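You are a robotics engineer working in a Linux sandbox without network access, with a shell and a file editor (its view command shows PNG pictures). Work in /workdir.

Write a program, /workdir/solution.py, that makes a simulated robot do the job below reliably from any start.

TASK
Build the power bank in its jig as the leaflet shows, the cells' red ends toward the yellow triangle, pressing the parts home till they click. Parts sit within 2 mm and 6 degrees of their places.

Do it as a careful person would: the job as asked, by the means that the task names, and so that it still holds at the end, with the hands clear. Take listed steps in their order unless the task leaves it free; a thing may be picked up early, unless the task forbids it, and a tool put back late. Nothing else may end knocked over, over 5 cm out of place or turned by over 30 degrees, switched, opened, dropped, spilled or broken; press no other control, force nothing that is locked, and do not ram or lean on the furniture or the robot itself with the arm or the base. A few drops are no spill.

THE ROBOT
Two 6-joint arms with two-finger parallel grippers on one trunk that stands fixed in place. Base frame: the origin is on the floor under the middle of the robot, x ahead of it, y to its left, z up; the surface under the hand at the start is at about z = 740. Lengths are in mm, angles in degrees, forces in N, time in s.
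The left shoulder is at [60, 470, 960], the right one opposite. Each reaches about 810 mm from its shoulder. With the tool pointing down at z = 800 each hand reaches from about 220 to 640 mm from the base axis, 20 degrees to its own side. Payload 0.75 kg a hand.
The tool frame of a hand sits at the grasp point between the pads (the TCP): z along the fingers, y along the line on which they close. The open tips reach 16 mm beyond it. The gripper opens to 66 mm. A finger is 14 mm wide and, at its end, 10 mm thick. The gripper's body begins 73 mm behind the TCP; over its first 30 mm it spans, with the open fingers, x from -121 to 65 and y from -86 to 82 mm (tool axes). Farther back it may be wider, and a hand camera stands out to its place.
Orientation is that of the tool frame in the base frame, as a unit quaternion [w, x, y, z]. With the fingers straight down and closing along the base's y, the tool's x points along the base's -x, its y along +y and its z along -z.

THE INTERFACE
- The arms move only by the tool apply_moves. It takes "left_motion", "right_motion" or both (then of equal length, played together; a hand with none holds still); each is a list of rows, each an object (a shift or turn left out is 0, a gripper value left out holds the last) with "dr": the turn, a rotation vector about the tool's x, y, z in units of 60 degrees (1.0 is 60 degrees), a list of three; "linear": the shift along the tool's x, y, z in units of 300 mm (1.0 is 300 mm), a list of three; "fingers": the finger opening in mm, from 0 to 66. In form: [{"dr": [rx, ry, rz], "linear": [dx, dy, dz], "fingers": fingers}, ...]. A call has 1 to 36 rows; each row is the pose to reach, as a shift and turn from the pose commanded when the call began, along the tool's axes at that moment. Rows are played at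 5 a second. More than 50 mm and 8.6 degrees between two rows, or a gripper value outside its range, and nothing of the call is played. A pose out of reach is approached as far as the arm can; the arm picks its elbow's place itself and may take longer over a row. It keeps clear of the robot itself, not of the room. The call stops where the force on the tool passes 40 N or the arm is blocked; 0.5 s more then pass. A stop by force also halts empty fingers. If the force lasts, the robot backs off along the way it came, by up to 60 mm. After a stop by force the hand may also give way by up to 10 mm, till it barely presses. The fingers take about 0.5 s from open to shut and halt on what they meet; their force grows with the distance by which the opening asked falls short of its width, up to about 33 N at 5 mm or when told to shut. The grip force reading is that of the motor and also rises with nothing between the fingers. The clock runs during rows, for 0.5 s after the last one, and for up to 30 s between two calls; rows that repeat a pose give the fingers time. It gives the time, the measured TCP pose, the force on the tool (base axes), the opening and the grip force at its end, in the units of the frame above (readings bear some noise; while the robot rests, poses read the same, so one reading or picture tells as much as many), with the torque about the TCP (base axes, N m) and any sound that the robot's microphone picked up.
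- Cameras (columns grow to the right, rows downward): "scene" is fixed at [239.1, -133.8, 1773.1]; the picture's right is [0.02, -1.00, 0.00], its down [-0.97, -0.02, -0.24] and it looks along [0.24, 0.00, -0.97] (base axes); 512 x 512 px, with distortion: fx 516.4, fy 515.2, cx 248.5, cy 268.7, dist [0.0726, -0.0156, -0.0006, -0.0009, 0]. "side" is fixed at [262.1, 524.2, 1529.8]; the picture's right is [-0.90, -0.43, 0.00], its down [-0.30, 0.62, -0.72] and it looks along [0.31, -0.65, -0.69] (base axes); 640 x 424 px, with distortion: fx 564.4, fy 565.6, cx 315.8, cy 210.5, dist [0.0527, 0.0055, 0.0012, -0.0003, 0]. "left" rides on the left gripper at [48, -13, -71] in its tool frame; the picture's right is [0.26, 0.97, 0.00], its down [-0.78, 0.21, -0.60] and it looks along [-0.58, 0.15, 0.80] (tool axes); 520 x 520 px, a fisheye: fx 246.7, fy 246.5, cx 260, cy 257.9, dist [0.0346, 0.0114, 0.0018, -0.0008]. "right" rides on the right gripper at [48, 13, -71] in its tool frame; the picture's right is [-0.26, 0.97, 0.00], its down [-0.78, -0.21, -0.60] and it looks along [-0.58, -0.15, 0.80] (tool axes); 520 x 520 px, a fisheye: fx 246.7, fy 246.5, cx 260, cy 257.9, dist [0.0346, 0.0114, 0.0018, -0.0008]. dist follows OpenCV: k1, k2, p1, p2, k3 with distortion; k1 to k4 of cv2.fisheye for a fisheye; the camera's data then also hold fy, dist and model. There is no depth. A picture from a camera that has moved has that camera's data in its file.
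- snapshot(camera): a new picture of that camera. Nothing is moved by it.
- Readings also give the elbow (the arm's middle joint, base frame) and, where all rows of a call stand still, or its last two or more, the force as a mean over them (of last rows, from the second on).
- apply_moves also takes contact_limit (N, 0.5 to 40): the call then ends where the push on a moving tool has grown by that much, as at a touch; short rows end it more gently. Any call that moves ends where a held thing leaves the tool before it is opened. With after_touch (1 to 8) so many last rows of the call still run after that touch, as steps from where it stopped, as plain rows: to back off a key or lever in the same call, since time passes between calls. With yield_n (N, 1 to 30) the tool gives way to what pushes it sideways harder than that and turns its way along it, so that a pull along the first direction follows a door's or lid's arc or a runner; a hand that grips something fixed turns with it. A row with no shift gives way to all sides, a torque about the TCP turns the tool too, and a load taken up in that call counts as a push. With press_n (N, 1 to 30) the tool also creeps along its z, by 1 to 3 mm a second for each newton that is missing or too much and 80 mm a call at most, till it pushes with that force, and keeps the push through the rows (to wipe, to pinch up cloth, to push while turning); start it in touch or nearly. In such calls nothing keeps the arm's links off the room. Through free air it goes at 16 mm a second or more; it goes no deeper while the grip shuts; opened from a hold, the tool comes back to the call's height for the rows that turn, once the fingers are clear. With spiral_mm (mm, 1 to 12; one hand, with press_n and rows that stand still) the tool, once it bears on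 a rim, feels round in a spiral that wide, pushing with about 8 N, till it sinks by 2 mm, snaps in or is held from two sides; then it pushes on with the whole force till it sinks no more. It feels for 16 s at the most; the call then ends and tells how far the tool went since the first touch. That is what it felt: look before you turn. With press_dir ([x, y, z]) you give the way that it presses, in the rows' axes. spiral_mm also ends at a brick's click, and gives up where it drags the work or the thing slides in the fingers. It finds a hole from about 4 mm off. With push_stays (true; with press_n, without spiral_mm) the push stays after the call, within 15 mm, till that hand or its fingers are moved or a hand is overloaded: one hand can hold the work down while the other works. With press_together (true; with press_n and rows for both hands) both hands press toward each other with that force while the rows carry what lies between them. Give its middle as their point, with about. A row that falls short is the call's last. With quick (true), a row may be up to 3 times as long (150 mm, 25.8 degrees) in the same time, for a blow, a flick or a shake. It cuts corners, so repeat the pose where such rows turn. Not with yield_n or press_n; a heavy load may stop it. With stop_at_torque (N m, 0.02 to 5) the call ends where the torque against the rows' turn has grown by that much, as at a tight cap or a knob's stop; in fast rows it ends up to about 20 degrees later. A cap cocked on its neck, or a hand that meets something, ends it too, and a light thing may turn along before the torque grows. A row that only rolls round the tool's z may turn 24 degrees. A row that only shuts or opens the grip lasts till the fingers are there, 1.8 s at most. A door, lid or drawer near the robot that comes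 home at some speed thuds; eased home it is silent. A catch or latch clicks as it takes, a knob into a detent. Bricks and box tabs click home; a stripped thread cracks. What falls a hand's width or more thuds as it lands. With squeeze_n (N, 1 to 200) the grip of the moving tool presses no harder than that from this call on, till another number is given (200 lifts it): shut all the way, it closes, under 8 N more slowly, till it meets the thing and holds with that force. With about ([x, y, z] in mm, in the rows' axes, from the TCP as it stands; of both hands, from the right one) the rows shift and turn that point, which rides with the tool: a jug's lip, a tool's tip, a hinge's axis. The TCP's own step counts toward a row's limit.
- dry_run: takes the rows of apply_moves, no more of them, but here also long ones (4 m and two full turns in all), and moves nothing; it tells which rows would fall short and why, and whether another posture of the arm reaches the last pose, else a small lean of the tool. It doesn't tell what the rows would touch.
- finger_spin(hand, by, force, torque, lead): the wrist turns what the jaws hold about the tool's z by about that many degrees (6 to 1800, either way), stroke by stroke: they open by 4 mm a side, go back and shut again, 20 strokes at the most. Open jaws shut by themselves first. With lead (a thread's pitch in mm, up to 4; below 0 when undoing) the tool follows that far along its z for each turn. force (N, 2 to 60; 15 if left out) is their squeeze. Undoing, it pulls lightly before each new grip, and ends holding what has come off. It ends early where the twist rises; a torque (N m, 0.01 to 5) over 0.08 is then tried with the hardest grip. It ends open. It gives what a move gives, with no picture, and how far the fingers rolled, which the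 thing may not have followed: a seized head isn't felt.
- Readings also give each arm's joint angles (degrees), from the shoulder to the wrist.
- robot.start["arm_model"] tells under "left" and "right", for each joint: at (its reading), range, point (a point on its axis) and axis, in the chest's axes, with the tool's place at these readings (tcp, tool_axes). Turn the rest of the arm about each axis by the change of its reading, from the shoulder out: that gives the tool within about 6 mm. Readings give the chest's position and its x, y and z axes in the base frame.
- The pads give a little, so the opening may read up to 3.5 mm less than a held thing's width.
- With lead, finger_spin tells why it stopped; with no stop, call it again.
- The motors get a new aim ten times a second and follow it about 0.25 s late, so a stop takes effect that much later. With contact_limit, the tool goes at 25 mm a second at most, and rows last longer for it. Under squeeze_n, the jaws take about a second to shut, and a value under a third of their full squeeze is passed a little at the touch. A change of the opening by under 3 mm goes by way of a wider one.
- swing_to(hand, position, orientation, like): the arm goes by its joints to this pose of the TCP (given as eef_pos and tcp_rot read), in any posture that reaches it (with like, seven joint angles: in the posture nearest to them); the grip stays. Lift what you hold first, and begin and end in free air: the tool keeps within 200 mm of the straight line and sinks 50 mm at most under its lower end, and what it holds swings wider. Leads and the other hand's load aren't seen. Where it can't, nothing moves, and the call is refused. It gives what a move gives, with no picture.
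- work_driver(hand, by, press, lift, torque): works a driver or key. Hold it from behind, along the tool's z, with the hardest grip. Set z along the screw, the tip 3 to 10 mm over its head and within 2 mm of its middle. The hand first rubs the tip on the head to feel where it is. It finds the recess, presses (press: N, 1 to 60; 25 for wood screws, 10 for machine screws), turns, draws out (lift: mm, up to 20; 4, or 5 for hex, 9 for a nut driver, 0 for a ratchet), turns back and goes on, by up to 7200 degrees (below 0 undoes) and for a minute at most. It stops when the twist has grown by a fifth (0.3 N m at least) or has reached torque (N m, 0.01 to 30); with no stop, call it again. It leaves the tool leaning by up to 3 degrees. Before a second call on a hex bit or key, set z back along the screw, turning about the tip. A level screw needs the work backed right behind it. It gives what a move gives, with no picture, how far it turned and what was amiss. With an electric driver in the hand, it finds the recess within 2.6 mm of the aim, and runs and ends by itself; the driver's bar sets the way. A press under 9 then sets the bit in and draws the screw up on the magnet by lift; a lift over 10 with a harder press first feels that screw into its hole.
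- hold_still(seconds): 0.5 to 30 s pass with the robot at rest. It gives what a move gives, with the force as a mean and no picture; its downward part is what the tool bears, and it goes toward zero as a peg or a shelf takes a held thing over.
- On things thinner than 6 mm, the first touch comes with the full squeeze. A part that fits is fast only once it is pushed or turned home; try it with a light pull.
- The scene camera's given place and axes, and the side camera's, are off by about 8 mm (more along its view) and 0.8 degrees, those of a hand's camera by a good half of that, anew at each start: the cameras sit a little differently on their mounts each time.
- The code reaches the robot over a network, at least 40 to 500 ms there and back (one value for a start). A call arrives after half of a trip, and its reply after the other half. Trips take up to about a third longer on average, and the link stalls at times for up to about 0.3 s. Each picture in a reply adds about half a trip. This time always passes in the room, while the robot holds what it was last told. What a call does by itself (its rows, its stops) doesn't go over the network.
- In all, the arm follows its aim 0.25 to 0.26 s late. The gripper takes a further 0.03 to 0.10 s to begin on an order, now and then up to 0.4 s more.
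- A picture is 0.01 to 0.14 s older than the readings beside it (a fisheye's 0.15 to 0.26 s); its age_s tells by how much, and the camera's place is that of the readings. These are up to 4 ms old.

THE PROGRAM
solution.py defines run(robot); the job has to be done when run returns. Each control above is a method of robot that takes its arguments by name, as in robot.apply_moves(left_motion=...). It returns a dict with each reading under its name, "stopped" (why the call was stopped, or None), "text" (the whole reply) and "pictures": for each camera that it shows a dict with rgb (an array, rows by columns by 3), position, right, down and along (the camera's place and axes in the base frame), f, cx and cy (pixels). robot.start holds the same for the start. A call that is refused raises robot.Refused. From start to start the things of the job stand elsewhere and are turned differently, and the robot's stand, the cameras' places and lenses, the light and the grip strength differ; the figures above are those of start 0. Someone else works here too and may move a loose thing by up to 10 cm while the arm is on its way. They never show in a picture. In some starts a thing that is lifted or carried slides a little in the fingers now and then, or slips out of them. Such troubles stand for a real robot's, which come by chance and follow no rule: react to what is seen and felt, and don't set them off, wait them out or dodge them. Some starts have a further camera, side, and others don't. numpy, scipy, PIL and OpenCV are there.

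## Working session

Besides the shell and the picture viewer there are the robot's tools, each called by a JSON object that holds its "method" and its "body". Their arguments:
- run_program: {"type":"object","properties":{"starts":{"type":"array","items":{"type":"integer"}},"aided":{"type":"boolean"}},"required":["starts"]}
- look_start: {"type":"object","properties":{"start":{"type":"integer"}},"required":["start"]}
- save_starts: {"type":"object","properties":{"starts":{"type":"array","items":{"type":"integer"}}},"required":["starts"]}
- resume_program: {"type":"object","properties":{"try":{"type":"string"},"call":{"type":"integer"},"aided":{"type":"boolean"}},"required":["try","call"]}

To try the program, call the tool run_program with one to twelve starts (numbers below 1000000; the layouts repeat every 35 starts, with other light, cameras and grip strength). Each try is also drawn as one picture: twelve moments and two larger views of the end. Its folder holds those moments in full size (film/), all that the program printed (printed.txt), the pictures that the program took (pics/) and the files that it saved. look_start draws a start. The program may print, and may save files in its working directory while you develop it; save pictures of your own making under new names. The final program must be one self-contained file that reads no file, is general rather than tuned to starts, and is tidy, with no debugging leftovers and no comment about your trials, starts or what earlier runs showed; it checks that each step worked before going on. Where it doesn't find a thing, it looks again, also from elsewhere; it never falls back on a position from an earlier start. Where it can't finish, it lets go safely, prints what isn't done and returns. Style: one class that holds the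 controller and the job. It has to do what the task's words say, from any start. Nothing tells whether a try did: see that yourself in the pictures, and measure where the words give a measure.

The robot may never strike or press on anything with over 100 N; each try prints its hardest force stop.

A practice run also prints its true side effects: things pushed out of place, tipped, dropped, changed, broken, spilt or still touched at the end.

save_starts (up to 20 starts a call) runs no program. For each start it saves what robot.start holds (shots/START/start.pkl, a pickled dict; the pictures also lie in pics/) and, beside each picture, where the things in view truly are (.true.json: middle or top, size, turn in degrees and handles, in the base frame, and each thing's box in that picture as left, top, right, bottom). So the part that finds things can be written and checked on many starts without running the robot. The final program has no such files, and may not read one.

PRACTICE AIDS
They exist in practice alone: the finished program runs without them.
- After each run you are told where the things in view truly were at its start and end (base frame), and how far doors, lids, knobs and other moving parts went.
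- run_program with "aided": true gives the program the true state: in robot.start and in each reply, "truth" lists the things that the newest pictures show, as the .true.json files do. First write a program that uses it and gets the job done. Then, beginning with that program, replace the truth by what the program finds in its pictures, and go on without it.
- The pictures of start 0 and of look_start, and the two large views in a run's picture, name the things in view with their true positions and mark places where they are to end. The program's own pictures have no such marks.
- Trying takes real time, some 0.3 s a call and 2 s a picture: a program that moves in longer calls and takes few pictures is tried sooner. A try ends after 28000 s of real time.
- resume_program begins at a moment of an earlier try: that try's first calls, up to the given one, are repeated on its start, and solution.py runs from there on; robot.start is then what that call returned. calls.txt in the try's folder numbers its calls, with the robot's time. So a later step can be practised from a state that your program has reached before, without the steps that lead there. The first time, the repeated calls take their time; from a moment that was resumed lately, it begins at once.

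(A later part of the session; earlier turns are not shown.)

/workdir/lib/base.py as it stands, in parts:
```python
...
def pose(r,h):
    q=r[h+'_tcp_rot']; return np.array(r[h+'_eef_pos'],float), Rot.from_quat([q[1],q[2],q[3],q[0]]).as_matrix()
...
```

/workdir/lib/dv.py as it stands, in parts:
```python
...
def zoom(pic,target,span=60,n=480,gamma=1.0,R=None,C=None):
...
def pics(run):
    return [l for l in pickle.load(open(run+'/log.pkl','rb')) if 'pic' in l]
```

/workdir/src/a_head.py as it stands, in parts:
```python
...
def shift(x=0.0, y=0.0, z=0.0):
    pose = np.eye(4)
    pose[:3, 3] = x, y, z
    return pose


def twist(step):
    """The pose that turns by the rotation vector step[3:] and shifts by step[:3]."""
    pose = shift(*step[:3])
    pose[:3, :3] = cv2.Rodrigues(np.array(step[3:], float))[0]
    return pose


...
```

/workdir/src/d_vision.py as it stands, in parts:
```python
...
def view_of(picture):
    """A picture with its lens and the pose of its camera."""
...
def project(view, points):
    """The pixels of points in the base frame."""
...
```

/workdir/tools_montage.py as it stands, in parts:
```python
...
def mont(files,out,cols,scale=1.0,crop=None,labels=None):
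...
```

```bash
cd /workdir && cat meas.py && python3 -c "
import pickle;d=pickle.load(open('meas.pkl','rb'));print(type(d));
" ; cat tab.py; cat solution.py; ls shots/0 shots/0/pics; cat shots/0/pics/000_scene.true.json | head -c 2500
```

```text
from lib.pm import *
from lib.ortho import P,MASK,run,pickle,mont
np.set_printoptions(precision=2,suppress=True,linewidth=200)
Rs,Cs=pickle.load(open(run+'/sfmw2_left.pkl','rb'))
V=[]
for l,R,C in zip(P,Rs,Cs):
    v=view_of(l['pic']);v.pose[:3,:3]=R;v.pose[:3,3]=C;v.usable=MASK;v.tag=l['tag'];V.append(v)
POSE=dict(jig=shift(365,200,740),lower=shift(328,93,753),upper=shift(328,13,753),pcb=shift(480,93,753),indicator=shift(480,35,753),panel=shift(441,30,745)@turn(z=178),board=shift(380,-15,740))
FIX=dict(jig=[],lower=['f'],upper=['t'],pcb=['h'],indicator=[],panel=[],board=['h'])
def mk():return {n:body(shape(*groups(n,PAR[n])),POSE[n]) for n in POSE}
def corners(n,p):return np.vstack([c for g in groups(n,p) for c in g[1:]])
def paramfit(n,B,reach):
    keys=[k for k in PAR[n] if k not in FIX[n]];c0=corners(n,PAR[n]);T=POSE[n]
    dC=np.stack([(corners(n,{**PAR[n],k:PAR[n][k]+1e-3})-c0)/1e-3 for k in keys],-1)
    E=B[n].model.edges
    ia=np.array([np.abs(c0-e).sum(1).argmin() for e in E[:,0]]);ib=np.array([np.abs(c0-e).sum(1).argmin() for e in E[:,1]])
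    others=[B[k] for k in B if k!=n]+[TABLEB];rows=[]
    for v in V:
        e=outline(v,[B[n]],others,2.5)
        if len(e.points)<8:continue
        f=probe(e,np.eye(4),reach);S=edge_slopes(e,np.eye(4),f.across,T)
        q=apply(inverse(T),e.points);d=E[:,1]-E[:,0];t=np.clip(((q[:,None]-E[:,0])*d).sum(-1)/(d*d).sum(1),0,1)
        k=np.linalg.norm(E[:,0]+t[...,None]*d-q[:,None],axis=-1).argmin(1);t=t[np.arange(len(k)),k][:,None,None]
        rows.append((np.hstack([S,np.einsum('ni,nik->nk',S[:,:3],dC[ia[k]]*(1-t)+dC[ib[k]]*t)]),f.place,f.quality,e.weight))
    J,pl,qu,w=[np.concatenate(a) for a in zip(*rows)];x=np.zeros(J.shape[1]);sig=np.r_[spread(1,1,.02,.02 if n!='panel' else .3,.02 if n!='panel' else .3,1),np.full(len(keys),.7)]
    for width in np.array([.7,.6,.5,.4,.35,.35])*reach:
        er,tr=matches(Record(place=pl,quality=qu),J@x,width);W=tr*w*.3
        H=J.T@(J*W[:,None])+np.diag(sig**-2.);x+=np.linalg.solve(H,J.T@(W*er)-x/sig**2)
    POSE[n]=T@twist(x[:6])
    for k,d in zip(keys,x[6:]):PAR[n][k]=round(float(PAR[n][k]+d),3)
    return np.median(abs(er[tr>.1])),dict(zip(keys,np.sqrt(np.diag(np.linalg.inv(H)))[6:]))
if __name__=='__main__':
  for it,reach in enumerate((5,4,3,3,2,2)):
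    for n in POSE:
        m,sd=paramfit(n,mk(),reach)
        if it==5:print(n,'%.2f'%m,untwist(POSE[n])*[1,1,1,57.3,57.3,57.3],' '.join(f"{k}={v:.2f}"+('?' if sd.get(k,0)>.15 else '') for k,v in PAR[n].items()))
    if it in(1,3):
        B=mk();sc=[]
        for v in V:
            r=fit([v],list(B.values()),[TABLEB],v.pose,spread(.5,.5,.5,.3,.3,.3),reaches=(3,2));v.pose=inverse(r.motion)@v.pose;sc.append([*r.step*[1,1,1,57,57,57],r.score])
        print(np.std(sc,0),np.mean(sc,0))
  pickle.dump((PAR,POSE,[v.pose for v in V]),open('meas.pkl','wb'))
  B=mk();D={v.tag[3:]:v for v in V};ims=[]
  for n,t,c,s in(('jig','280_200_-60',(280,200,755),230),('jig','450_200_-120',(450,200,755),230),('lower','260_93_-120',(258,93,760),190),('pcb','480_93_-60',None,0),('indicator','441_30_0',None,0),('upper','up',None,0)):
    v=[v for v in V if v.tag[3:]==t][0];ims.append(draw(v,[B[n]],[B[k] for k in B if k!=n]+[TABLEB],c if n!='upper' else (258,13,764),s if n!='upper' else 170,n=640))
  mont(ims,'v/a.png',3)
<class 'tuple'>
import json,glob,pickle,numpy as np
for s in range(35):
    th={}
    for f in glob.glob(f'shots/{s}/pics/*.true.json'):
        for t in json.load(open(f))['things']:
            th[(t['name'],tuple(t['centre']))]=t
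    d=pickle.load(open(f'shots/{s}/start.pkl','rb'))
    print('==',s,d['left_eef_pos'],d['right_eef_pos'],'scene',d['pictures']['scene']['position'],round(d['pictures']['scene']['f']),'side' in d['pictures'] and d['pictures']['side']['position'], d['arm_model']['left']['point'][1], d['chest position'])
    o=[]
    for k in sorted(th):
        t=th[k]
        if any(w in t['name'] for w in ['shell','cell','charge','power b','window','panel','jig']):
            ex={a:b for a,b in t.items() if a not in('name','centre','size','yaw','tilt','foot_top_z','box')}
            o.append(f"{t['name'][:12]} {[int(c) for c in t['centre']]} y{t['yaw']:.0f}"+(f" T{t['tilt']} {t['size']}" if t['tilt'] else '')+(str(ex) if ex else ''))
    print('   ','; '.join(o))
import sys; sys.path.insert(0,'/workdir')
from lib.ctl import *
np.set_printoptions(precision=2,suppress=True,linewidth=200)
def run(robot):
    x=Y(robot)
    x.go('right',[300,-350,950],ori())
    h='left'
    x.go(h,[400,330,830],ori())
    for g in (66,50,40,30,20,10,0):
        x.path(h,[x.cmd[h]]*4,fingers=g);x.snap(h,'gap%d'%g);print(g,x.r['left_finger_gap'],x.r['left_grasp_force'])
    x.go(h,[480,260,900],ori(8,40),fingers=66)
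    a=np.radians(8);f=np.array([np.cos(a),np.sin(a),0]);s=np.array([-np.sin(a),np.cos(a),0])
    c=np.array([682,249,873.]);up=f*np.cos(np.radians(54))+[0,0,np.sin(np.radians(54))];n=-f*np.sin(np.radians(54))+[0,0,np.cos(np.radians(54))]
    for u,v in ((150,-40),(50,-40),(-50,-40),(-150,-40),(-150,40),(-50,40),(100,-125),(-100,-125)):
        p=c+s*u+up*v+n*50
        x.go(h,p,ori(8,35));x.snap(h,'leaf');print(x.r['left_force'],pose(x.r,h)[0]-p)
    x.go(h,[480,260,900],ori(8,40))
    x.go(h,[330,100,900],ori(0));x.go('right',[330,-100,880],ori(0))
    R=Rot.from_euler('x',50,degrees=True).as_matrix()@ori(0)
    x.go('right',[330,-100,860],ori(0),fingers=30)
    RL=Rot.from_euler('x',-50,degrees=True).as_matrix()@ori(-90)
    x.go(h,[330,60,860],RL)
    for yaw in (0,45,90,135):
        x.go('right',[330,-100,860],ori(yaw),fingers=30)
        x.go(h,[330,-40,830],RL);x.snap(h,'fing%d'%yaw);x.snap('right','fingr%d'%yaw)
        x.go(h,[330,60,860],RL)
    x.save()
shots/0:
pics
start.pkl

shots/0/pics:
000_left.json
000_left.png
000_left.true.json
000_right.json
000_right.png
000_right.true.json
000_scene.json
000_scene.png
000_scene.true.json
000_side.json
000_side.png
000_side.true.json
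{"time_s": 0.0, "things": [{"name": "lower shell", "centre": [378.0, -57.0, 760.0], "size": [48.0, 176.0, 14.0], "yaw": -90.0, "tilt": 0, "foot_top_z": [753.0, 766.0], "box": [196, 279, 225, 370]}, {"name": "upper shell", "centre": [378.0, -137.0, 759.0], "size": [48.0, 176.0, 11.0], "yaw": -90.0, "tilt": 0, "foot_top_z": [753.0, 764.0], "box": [239, 279, 266, 371]}, {"name": "lithium cell", "centre": [308.0, -341.0, 749.0], "size": [18.0, 65.0, 18.0], "yaw": 39.0, "tilt": 0, "foot_top_z": [740.0, 758.0], "box": [343, 351, 375, 379]}, {"name": "lithium cell", "centre": [622.0, -338.0, 749.0], "size": [18.0, 65.0, 18.0], "yaw": 160.0, "tilt": 0, "foot_top_z": [740.0, 758.0], "box": [337, 200, 370, 219]}, {"name": "lithium cell", "centre": [438.0, -325.0, 749.0], "size": [18.0, 65.0, 18.0], "yaw": -89.0, "tilt": 0, "foot_top_z": [740.0, 758.0], "box": [344, 292, 354, 314]}, {"name": "lithium cell", "centre": [367.0, -254.0, 754.0], "size": [18.0, 65.0, 18.0], "yaw": 131.0, "tilt": 0, "foot_top_z": [745.0, 763.0], "box": [299, 317, 327, 348]}, {"name": "charge board", "centre": [530.0, -57.0, 755.0], "size": [40.0, 22.0, 5.0], "yaw": -90.0, "tilt": 0, "foot_top_z": [753.0, 758.0], "box": [205, 243, 225, 255]}, {"name": "charge indicator", "centre": [530.0, -115.0, 758.0], "size": [20.0, 12.0, 10.0], "yaw": -90.0, "tilt": 0, "foot_top_z": [753.0, 763.0], "box": [239, 246, 248, 252]}, {"name": "power button", "centre": [608.0, -111.0, 747.0], "size": [9.0, 9.0, 15.0], "yaw": -110.0, "tilt": 0, "foot_top_z": [740.0, 755.0], "box": [241, 211, 245, 218]}, {"name": "indicator window", "centre": [530.0, -205.0, 755.0], "size": [25.0, 17.0, 3.0], "yaw": -90.0, "tilt": 0, "foot_top_z": [753.0, 756.0], "box": [282, 246, 295, 255]}, {"name": "port panel", "centre": [526.0, -345.0, 749.0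], "size": [39.0, 6.0, 19.0], "yaw": -34.0, "tilt": 0, "foot_top_z": [740.0, 759.0], "box": [353, 246, 364, 263]}, {"name": "torch panel", "centre": [571.0, -211.0, 754.0], "size": [39.0, 6.0, 19.0], "yaw": -177.0, "tilt": 0, "foot_top_z": [745.0, 764.0], "box": [289, 221, 293, 242]}, {"name": "replacement screen", "centre": [355.0, -433.0, 754.0], "size": [57.0, 125.0, 2.0], "yaw": -90.0, "tilt": 0, "foot_top_z": [753.0, 755.0], "box": [390, 308, 424, 375]}, {"name": "pressure plate", "centre": [515.0, -433.0, 757.0], "size": [60.0, 128.0, 8.0], "yaw": -90.0, "tilt": 0, "foot_top_z": [753.0, 761.0], "box": [387, 229, 418, 244]}, {"name": "power bank parts board", "centre": [430.0, -165.0
```

View /workdir/start0/pics/000_scene.png

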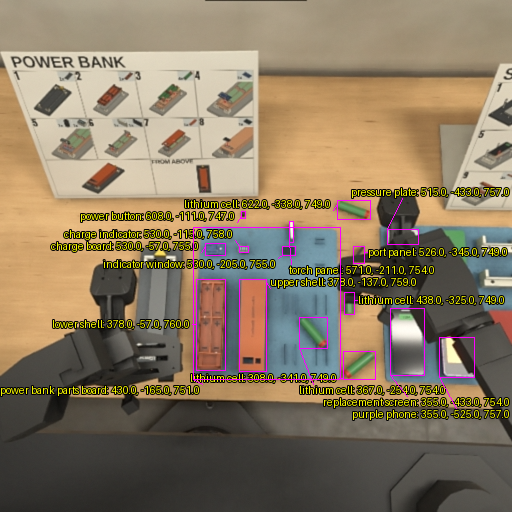

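```bash
cd /workdir && cat > /tmp/t.py <<'E'
from lib.dv import *
P=pics('runs/008_start16')
print([p['tag'] for p in P])
P7=pics('runs/007_start22');print([(i,p['cam'],p['tag']) for i,p in enumerate(P7)])
g=[p for p in P if p['tag'] in('picgap66','picgap30','picgap10','picgap0')]
f=[p for p in P if p['tag'] in('picfing0','picfing90')]
mont([np.ascontiguousarray(p['pic']['rgb'][...,::-1]) for p in g+f],'v/a.png',3)
E
PYTHONPATH=. python3 /tmp/t.py
```

```text
Traceback (most recent call last):
  File "/tmp/t.py", line 1, in <module>
    from lib.dv import *
  File "/workdir/lib/dv.py", line 1, in <module>
    import numpy as np,cv2,pickle,json
ModuleNotFoundError: No module named 'cv2'
```

View /workdir/v/a.png

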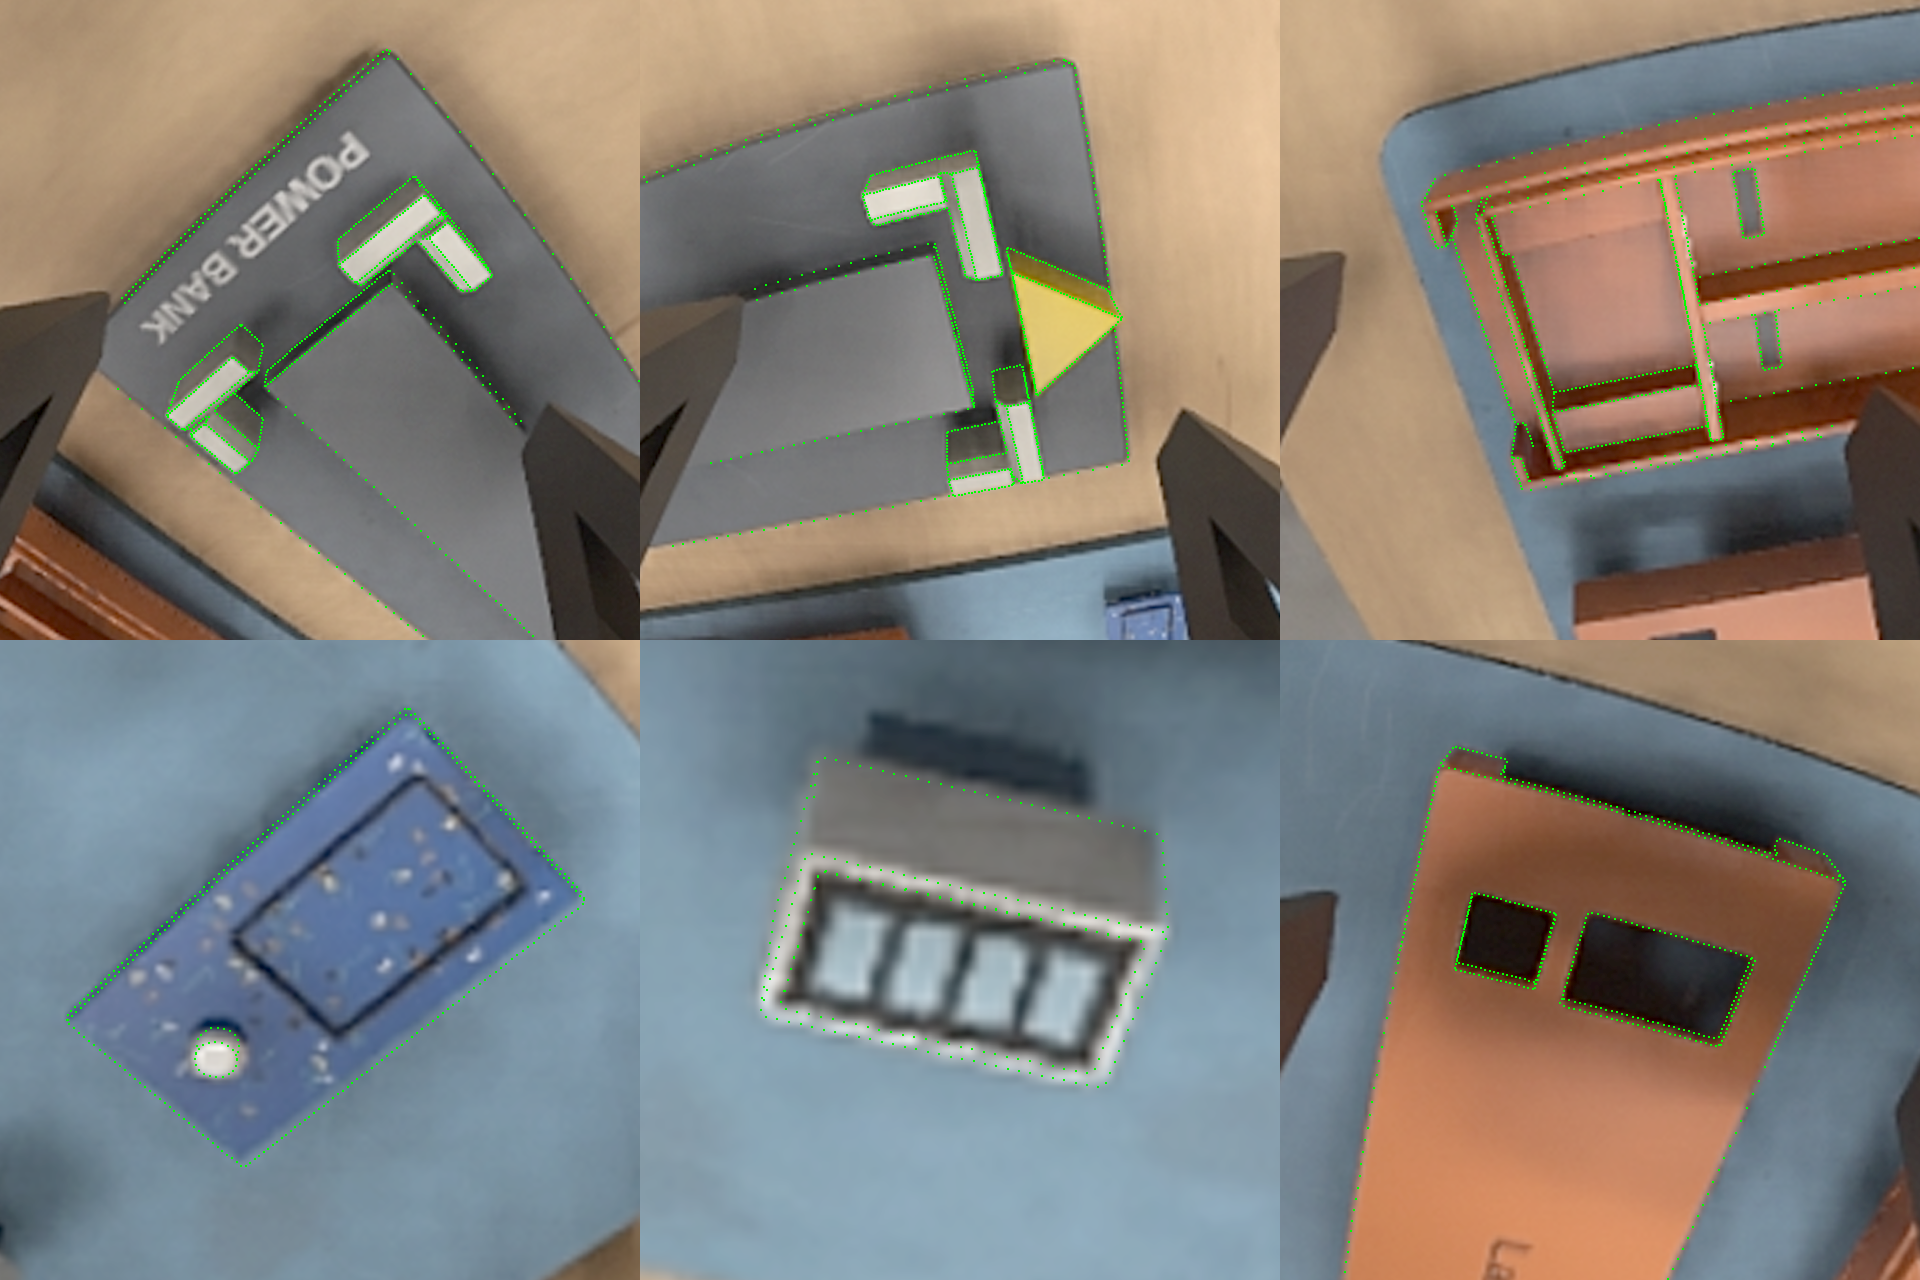

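```bash
cd /workdir && echo $PYTHONPATH; cat > py <<'E'
#!/bin/bash
PYTHONPATH=/workdir:$PYTHONPATH exec python3 "$@"
E
chmod +x py; ./py /tmp/t.py
```

```text
['picgap66', 'picgap50', 'picgap40', 'picgap30', 'picgap20', 'picgap10', 'picgap0', 'picleaf', 'picleaf', 'picleaf', 'picleaf', 'picleaf', 'picleaf', 'picleaf', 'picleaf', 'picfing0', 'picfingr0', 'picfing45', 'picfingr45', 'picfing90', 'picfingr90', 'picfing135', 'picfingr135']
[(0, 'left', 'pic280_200_0'), (1, 'left', 'pic365_200_0'), (2, 'left', 'pic450_200_0'), (3, 'left', 'pic260_93_0'), (4, 'left', 'pic330_93_0'), (5, 'left', 'pic400_93_0'), (6, 'left', 'pic480_93_0'), (7, 'left', 'pic441_30_0'), (8, 'left', 'pic547_72_0'), (9, 'left', 'pic280_200_-60'), (10, 'left', 'pic365_200_-60'), (11, 'left', 'pic450_200_-60'), (12, 'left', 'pic260_93_-60'), (13, 'left', 'pic330_93_-60'), (14, 'left', 'pic400_93_-60'), (15, 'left', 'pic480_93_-60'), (16, 'left', 'pic441_30_-60'), (17, 'left', 'pic547_72_-60'), (18, 'left', 'pic280_200_-120'), (19, 'left', 'pic365_200_-120'), (20, 'left', 'pic450_200_-120'), (21, 'left', 'pic260_93_-120'), (22, 'left', 'pic330_93_-120'), (23, 'left', 'pic400_93_-120'), (24, 'left', 'pic480_93_-120'), (25, 'left', 'pic441_30_-120'), (26, 'left', 'pic547_72_-120'), (27, 'left', 'pic280_200_-180'), (28, 'left', 'pic365_200_-180'), (29, 'left', 'pic450_200_-180'), (30, 'left', 'pic260_93_-180'), (31, 'left', 'pic330_93_-180'), (32, 'left', 'pic400_93_-180'), (33, 'left', 'pic480_93_-180'), (34, 'left', 'pic441_30_-180'), (35, 'left', 'pic547_72_-180'), (36, 'left', 'pichi'), (37, 'left', 'pichi'), (38, 'left', 'picup'), (39, 'left', 'picup'), (40, 'right', 'pic480_-55_0'), (41, 'right', 'pic291_-198_0'), (42, 'right', 'pic394_-190_0'), (43, 'right', 'pic480_-55_90'), (44, 'right', 'pic291_-198_90'),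 (45, 'right', 'pic394_-190_90'), (46, 'right', 'pic480_-55_180'), (47, 'right', 'pic291_-198_180'), (48, 'right', 'pic394_-190_180')]
```

View /workdir/v/a.png

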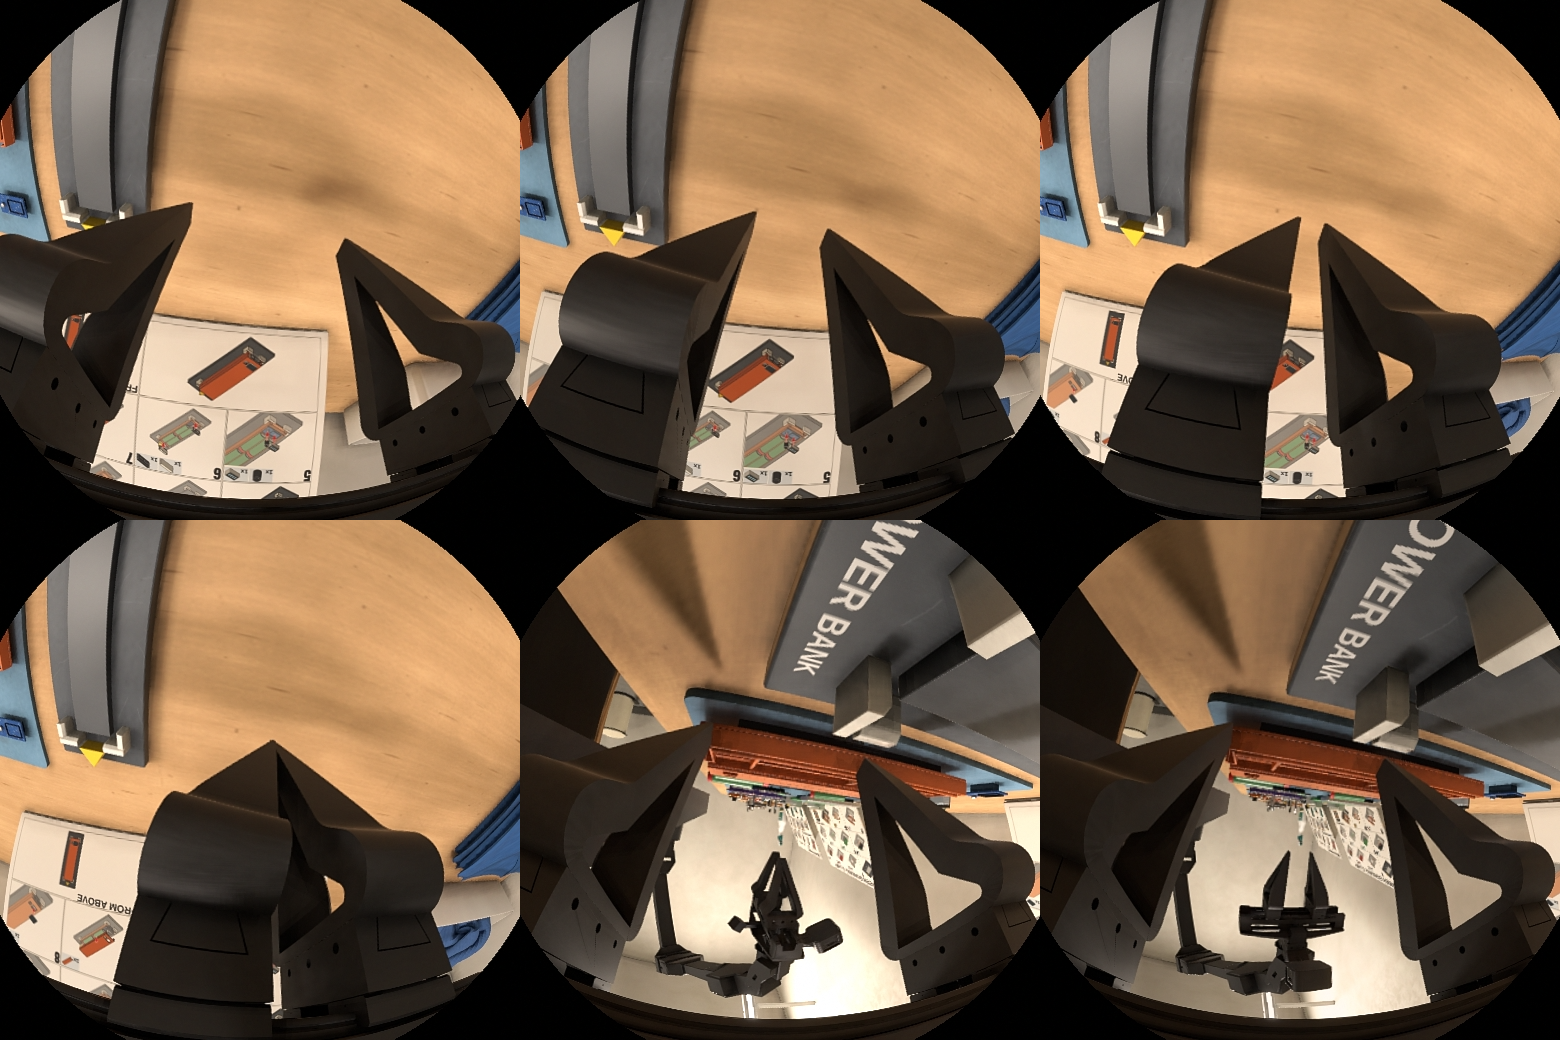

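```bash
cd /workdir && cat > /tmp/t.py <<'E'
from lib.dv import *
P=pics('runs/008_start16')
ims=[]
for p in (P[0],P[3]):
    im=np.ascontiguousarray(p['pic']['rgb'][...,::-1])[180:520,:]
    im=(255*np.clip(im/130.,0,1)**.7).astype(np.uint8)
    im=cv2.resize(im,None,fx=3,fy=3,interpolation=cv2.INTER_CUBIC)
    for x in range(0,520,20):
        cv2.line(im,(3*x+1,0),(3*x+1,8),(0,0,255));cv2.putText(im,str(x),(3*x-10,22),0,.4,(0,0,255))
    for y in range(180,520,20):
        cv2.line(im,(0,3*(y-180)+1),(8,3*(y-180)+1),(0,0,255));cv2.putText(im,str(y),(10,3*(y-180)+5),0,.4,(0,0,255))
    ims.append(im)
mont(ims,'v/a.png',1)
for p in P[:7]:print(p['r']['left_finger_gap'])
E
./py /tmp/t.py
```

```text
66.0
49.6
40.0
30.3
20.1
9.8
0.0
```

View /workdir/v/a.png

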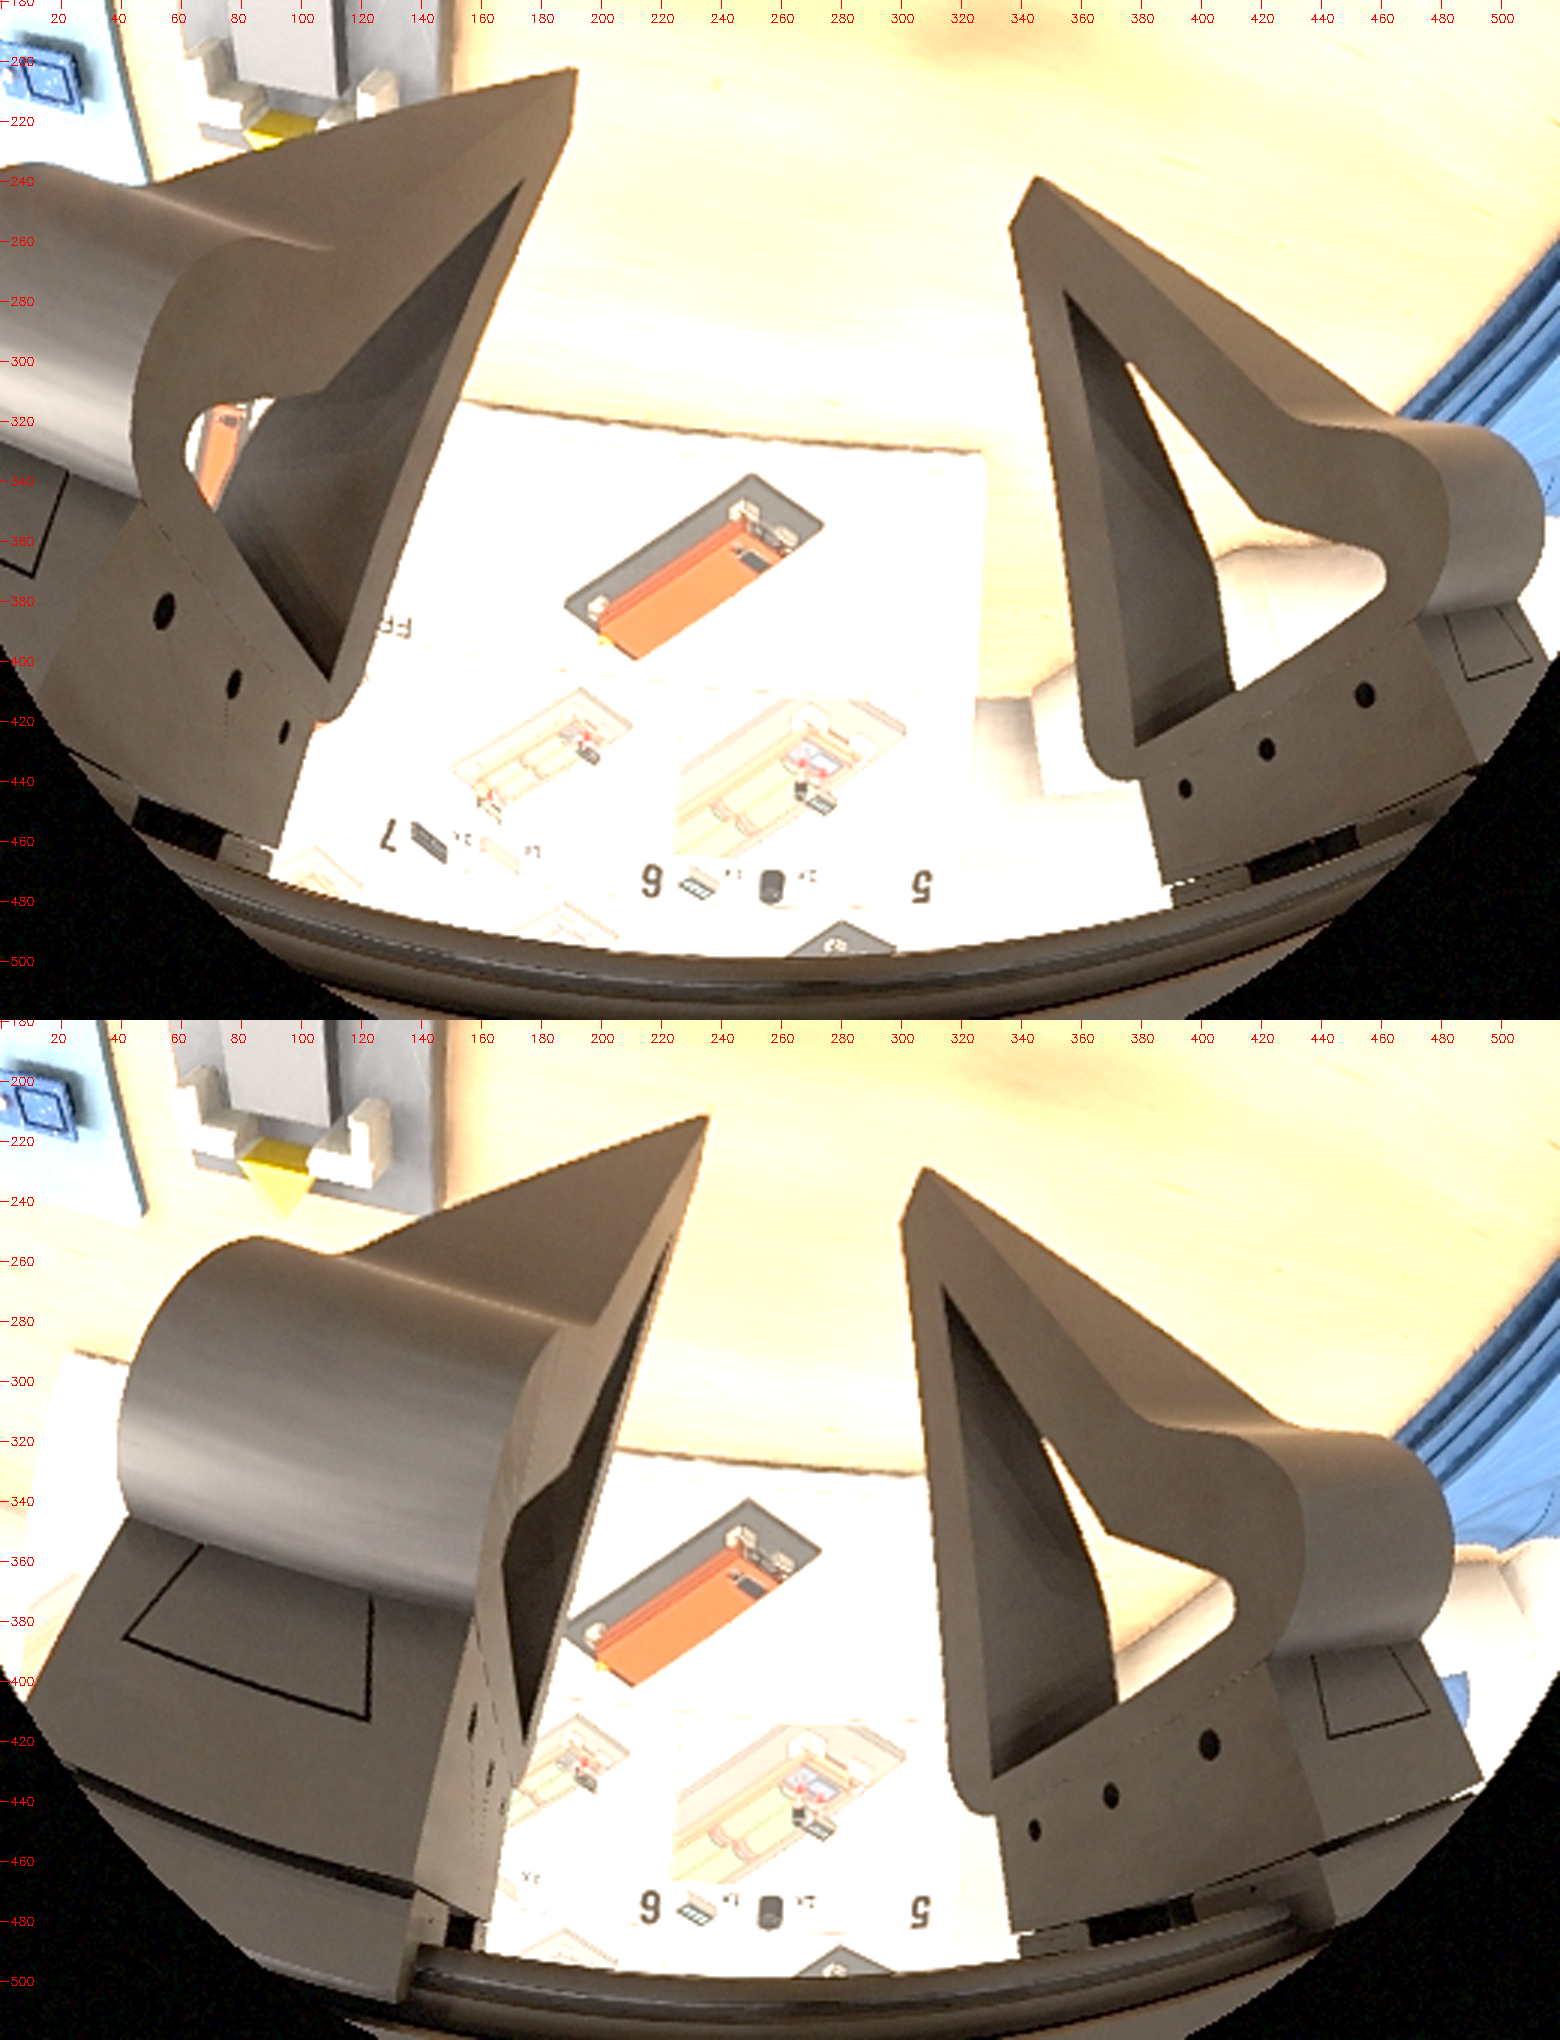

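```bash
cd /workdir && cat > /tmp/t.py <<'E'
from lib.pm import *
import lib.dv as dv
from scipy.optimize import least_squares
np.set_printoptions(precision=2,suppress=True,linewidth=200)
P=dv.pics('runs/008_start16')
v=view_of(P[0]['pic'])
M=shift(48,-13,-71);U,_,W=np.linalg.svd(np.array([[0.2558,0.9667,0],[-0.776,0.2049,-0.5965],[-0.5765,0.1532,0.8026]]).T);M[:3,:3]=U@W
F={ # far66 far30 near66 near30
'tip+':[(1036,177),(925,1167),(577,69),(709,1116)],
'tip-':[(1009,228),(900,1221),(570,131),None],
'apex':[(1062,284),(943,1282),(525,175),None],
'wbase':[(1136,746),(992,1778),(332,681),(526,1745)],
'kink':[(1258,518),(1108,1532),(324,390),(567,1468)],
'h1':[(1185,788),(1035,1830),(284,731),(503,1808)],
'h2':[(1267,749),(1111,1795),(233,684),(490,1776)],
'h3':[(1365,695),(1210,1744),(164,610),(473,1720)],
'lbase':[(1417,622),(1266,1657),(143,500),(476,1614)],
'lbaseo':[(1516,601),(1422,1640),None,(129,1516)],
'b-':[(1138,778),(994,1815),(316,722),(510,1786)],
'b-2':[(1164,885),(1012,1931),(279,845),(487,1918)],
'b+2':[(1481,764),(1314,1850),None,(414,1882)],
'neck':[(1295,422),(1155,1422),(330,250),(590,1326)],
'necko':[(1400,415),(1285,1422),(140,187),(335,1255)],
'bulge':[(1448,500),(1304,1540),(133,405),None],
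'top':[(1395,434),(1255,1436),(255,237),None],
}
K=list(F)
def res(x):
    v.pose=twist(np.r_[x[:3],0,0,0])@M@twist(np.r_[0,0,0,x[3:6]]);X=x[6:].reshape(-1,3);r=[]
    for k,p in zip(K,X):
        for o,(s,g) in zip(F[k],((1,66),(1,30),(-1,66),(-1,30))):
            if o: r+=list((project(v,np.array([p[0],s*(p[1]+g/2),p[2]]))-[(o[0]-1)/3,180+((o[1]%1020)-1)/3])*(.2 if k in('neck','necko','bulge','top') else 1))
    return np.r_[r,x[3:6]/.008*.4,(X[0,0]+X[1,0])*10,(X[0,2]-16)*10,(X[1,2]-16)*3]
s=least_squares(res,np.r_[np.zeros(6),np.tile([0,0,-20.],len(K))]);print(s.x[:3],s.x[3:6]/DEG,np.std(s.fun))
for k,p in zip(K,s.x[6:].reshape(-1,3)):print(k,p)
E
./py /tmp/t.py
```

```text
[ 1.64 -3.74 -2.59] [-0.06 -0.4   0.63] 0.554582540260808
tip+ [ 4.89  0.49 16.  ]
tip- [-4.89  0.37 16.02]
apex [-1.64  2.4  -1.11]
wbase [-20.1    7.08 -56.15]
kink [  7.42   5.99 -43.97]
h1 [-14.66   7.66 -62.83]
h2 [ -2.73   7.75 -62.84]
h3 [  9.26   7.81 -62.71]
lbase [ 16.46   7.65 -59.76]
lbaseo [ 15.97  26.8  -59.74]
b- [-22.29   8.02 -59.62]
b-2 [-21.86   8.   -71.47]
b+2 [ 15.75   7.72 -71.8 ]
neck [ 16.52   5.97 -39.56]
necko [ 15.84  24.83 -36.96]
bulge [ 22.7    6.98 -56.33]
top [ 24.32   5.29 -47.87]
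```

```bash
cd /workdir && cat > /tmp/t.py <<'E'
from lib.ctl import *
np.set_printoptions(precision=3,suppress=True,linewidth=200)
for run in ('runs/005_start21','runs/005_start8','runs/006_start21','runs/007_start22'):
    L=pickle.load(open(run+'/log.pkl','rb'))
    for h in('left','right'):
        K=Kin(L[0]['r']['arm_model'][h]);D=[];T=[];Q=[]
        for l in L:
            if 'pic' in l:continue
            r=l['r'];q=K.ik(*pose(r,h),np.radians(r[h+'_joint angles'])[IDX]);qc=K.ik(*l['cmd'][h],q);J=K.fk(q)[2]
            J[:3]/=1000
            D.append(qc-q);T.append(J.T@np.r_[r[h+'_force'],r[h+'_moment']]);Q.append(q)
        D=np.array(D);T=np.array(T)
        if D.std(0).max()<.003:continue
        print(run,h,len(D))
        for j in range(6):
            A=np.c_[D[:,j],np.ones(len(D))];c=np.linalg.lstsq(A,-T[:,j],rcond=None)[0];print('  j',j,c,'res %.3f'%np.std(A@c+T[:,j]),'sd %.3f'%T[:,j].std())
import pprint
print(L[0]['r']['arm_model'])
print(L[5]['r']['text'])
import glob
S=set()
for f in glob.glob('shots/*/start.pkl'):
    d=pickle.load(open(f,'rb'));S.add((tuple(np.round(d['arm_model']['left']['point'][1],0)),tuple(np.round(d['arm_model']['right']['point'][1],0)),tuple(np.round(d['chest position'],0)),str(np.round(d['chest axes'],2).tolist())))
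print(S)
E
./py /tmp/t.py
```

```text
runs/005_start21 left 209
  j 0 [71.332 -0.155] res 0.236 sd 0.289
  j 1 [-2.211 -0.355] res 1.106 sd 1.107
  j 2 [254.053  -1.446] res 1.970 sd 2.941
  j 3 [ 7.282 -0.002] res 0.130 sd 0.131
  j 4 [-140.264   -2.112] res 1.597 sd 1.716
  j 5 [ 4.093 -0.012] res 0.031 sd 0.036
runs/005_start21 right 209
  j 0 [64.479  0.084] res 0.274 sd 0.307
  j 1 [ 1.643 -0.166] res 0.831 sd 0.831
  j 2 [262.794  -1.556] res 1.921 sd 2.598
  j 3 [ 5.375 -0.013] res 0.137 sd 0.138
  j 4 [-167.577   -2.179] res 1.432 sd 1.586
  j 5 [ 1.582 -0.002] res 0.032 sd 0.032
runs/005_start8 left 209
  j 0 [57.218  0.053] res 0.238 sd 0.264
  j 1 [ 6.49  -0.363] res 1.095 sd 1.098
  j 2 [353.739  -0.703] res 1.985 sd 3.053
  j 3 [ 4.222 -0.037] res 0.122 sd 0.123
  j 4 [-62.732  -0.327] res 1.784 sd 1.816
  j 5 [ 1.568 -0.012] res 0.028 sd 0.029
runs/005_start8 right 209
  j 0 [75.293 -0.012] res 0.308 sd 0.350
  j 1 [-4.177 -0.27 ] res 1.040 sd 1.041
  j 2 [139.72  -1.81] res 2.648 sd 2.985
  j 3 [-4.09   0.004] res 0.142 sd 0.142
  j 4 [-72.188  -1.289] res 1.723 sd 1.777
  j 5 [ 4.039 -0.003] res 0.030 sd 0.035
runs/006_start21 left 92
  j 0 [30.906 -0.072] res 0.268 sd 0.275
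  j 1 [127.049  -0.415] res 1.373 sd 1.885
  j 2 [77.391 -0.704] res 1.949 sd 2.003
  j 3 [ 3.632 -0.006] res 0.115 sd 0.116
  j 4 [42.398  0.472] res 1.120 sd 1.205
  j 5 [-0.521  0.001] res 0.048 sd 0.048
runs/007_start22 left 202
  j 0 [ 8.486 -0.038] res 0.300 sd 0.303
  j 1 [70.839 -0.079] res 1.582 sd 2.004
  j 2 [127.547  -0.612] res 2.400 sd 2.718
  j 3 [-4.074 -0.003] res 0.127 sd 0.128
  j 4 [-86.015  -1.124] res 1.618 sd 1.732
  j 5 [ 1.504 -0.008] res 0.039 sd 0.040
runs/007_start22 right 202
  j 0 [ 5.215 -0.065] res 0.176 sd 0.177
  j 1 [48.423 -0.006] res 0.887 sd 1.014
  j 2 [72.043 -0.738] res 1.429 sd 1.589
  j 3 [4.504 0.006] res 0.101 sd 0.101
  j 4 [-70.673  -0.95 ] res 1.062 sd 1.113
  j 5 [ 0.251 -0.012] res 0.025 sd 0.025
{'left': {'at': [40.56, 7.38, 0.0, 83.95, 0.02, 89.37, 40.47], 'range': [[-175.0, 175.0], [-104.0, 70.0], [0.0, 0.0], [2.0, 178.0], [-175.0, 175.0], [-105.0, 126.0], [-175.0, 175.0]], 'point': [[60.0, 470.0, -48.0], [60.0, 470.0, 0.0], [60.0, 470.0, 0.0], [134.2, 406.5, 289.9], [286.0, 276.5, 285.2], [362.0, 211.5, 282.9], [361.0, 212.3, 178.1]], 'axis': [[0.0, 0.0, -1.0], [0.6503, 0.7597, 0.0], [0.0, 0.0, 0.0], [0.6503, 0.7597, 0.0], [-0.7595, 0.6501, 0.0234], [0.6503, 0.7597, -0.0003], [0.0095, -0.0078, 0.9999]], 'slides': [False, False, False, False, False, False, False], 'tcp': [360.2, 213.1, 83.1], 'tool_axes': [[-1.0, 0.0008, 0.0087], [0.0008, 1.0, 0.0078], [-0.0087, 0.0078, -0.9999]]}, 'right': {'at': [53.74, 25.71, 0.0, 60.6, 0.03, 94.43, 53.64], 'range': [[-175.0, 175.0], [-104.0, 70.0], [0.0, 0.0], [2.0, 178.0], [-175.0, 175.0], [-105.0, 126.0], [-175.0, 175.0]], 'point': [[60.0, -470.0, -48.1], [60.0, -470.0, 0.0], [60.0, -470.0, 0.0], [168.7, -321.8, 244.5], [286.7, -160.8, 257.3], [345.7, -80.4, 263.8], [344.9, -81.4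, 159.0]], 'axis': [[0.0, 0.0, 1.0], [-0.8064, 0.5914, 0.0], [0.0, 0.0, 0.0], [-0.8064, 0.5914, 0.0], [0.5902, 0.8047, 0.0643], [-0.8064, 0.5914, 0.0005], [-0.0081, -0.0101, -0.9999]], 'slides': [False, False, False, False, False, False, False], 'tcp': [344.2, -82.4, 64.0], 'tool_axes': [[-1.0, -0.0011, 0.0073], [-0.0011, 0.9999, -0.0101], [-0.0073, -0.0101, -0.9999]]}}
clock: 8.3
left_eef_pos: [280.2, 200.8, 800.3]
left_tcp_rot: [0.0, 0.001, 1.0, -0.002]
left_force: [-2.0, 1.6, -3.6]
left_moment: [-0.25, -0.27, -0.05]
left_finger_gap: 66.0
left_grasp_force: 0.1
left_joint angles: [50.7, 18.2, 0.0, 120.8, 0.2, 40.9, 50.4]
left_elbow: [154.6, 352.4, 1223.5]
right_eef_pos: [302.8, -349.4, 950.2]
right_tcp_rot: [-0.01, 0.0, 1.0, -0.002]
right_force: [8.5, 4.5, -0.7]
right_moment: [-0.18, 0.12, -0.01]
right_finger_gap: 66.0
right_grasp_force: 0.0
right_joint angles: [26.2, -11.6, 0.0, 124.3, 0.3, 68.4, 26.1]
right_elbow: [57.0, -470.9, 1267.1]
left joints allow a turn about the tool's z of: [220.0, -120.0]
chest position: [0.0, 0.0, 959.8]
chest axes: [[1.0, 0.0, 0.0], [0.0, 1.0, 0.0], [0.0, 0.0, 1.0]]
{((np.float64(60.0), np.float64(470.0), np.float64(0.0)), (np.float64(60.0), np.float64(-470.0), np.float64(0.0)), (np.float64(-0.0), np.float64(-0.0), np.float64(960.0)), '[[1.0, -0.0, 0.0], [0.0, 1.0, 0.0], [0.0, 0.0, 1.0]]'), ((np.float64(60.0), np.float64(470.0), np.float64(0.0)), (np.float64(60.0), np.float64(-470.0), np.float64(0.0)), (np.float64(-0.0), np.float64(0.0), np.float64(960.0)), '[[1.0, 0.0, 0.0], [0.0, 1.0, 0.0], [0.0, 0.0, 1.0]]')}
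```

```bash
cd /workdir
cat > /tmp/t.py <<'E'
from lib.dv import *
P=pics('runs/007_start22')
T={0:(480,-55,755),1:(291,-198,747),2:(394,-190,749)}
ims=[]
import json
def find(p,t,span):
    return zoom(p['pic'],t,span,380,.6)
for k,sp in((0,50),(1,40),(2,95)):
    for j in range(3): ims.append(find(P[40+3*j+k],T[k],sp))
for i in (7,16,25,34,8,17,26,35):
    t=[float(a) for a in P[i]['tag'][3:].split('_')]
    ims.append(find(P[i],(t[0],t[1],750),70))
mont(ims,'v/a.png',5)
E
./py /tmp/t.py
```

```text
(no output)
```

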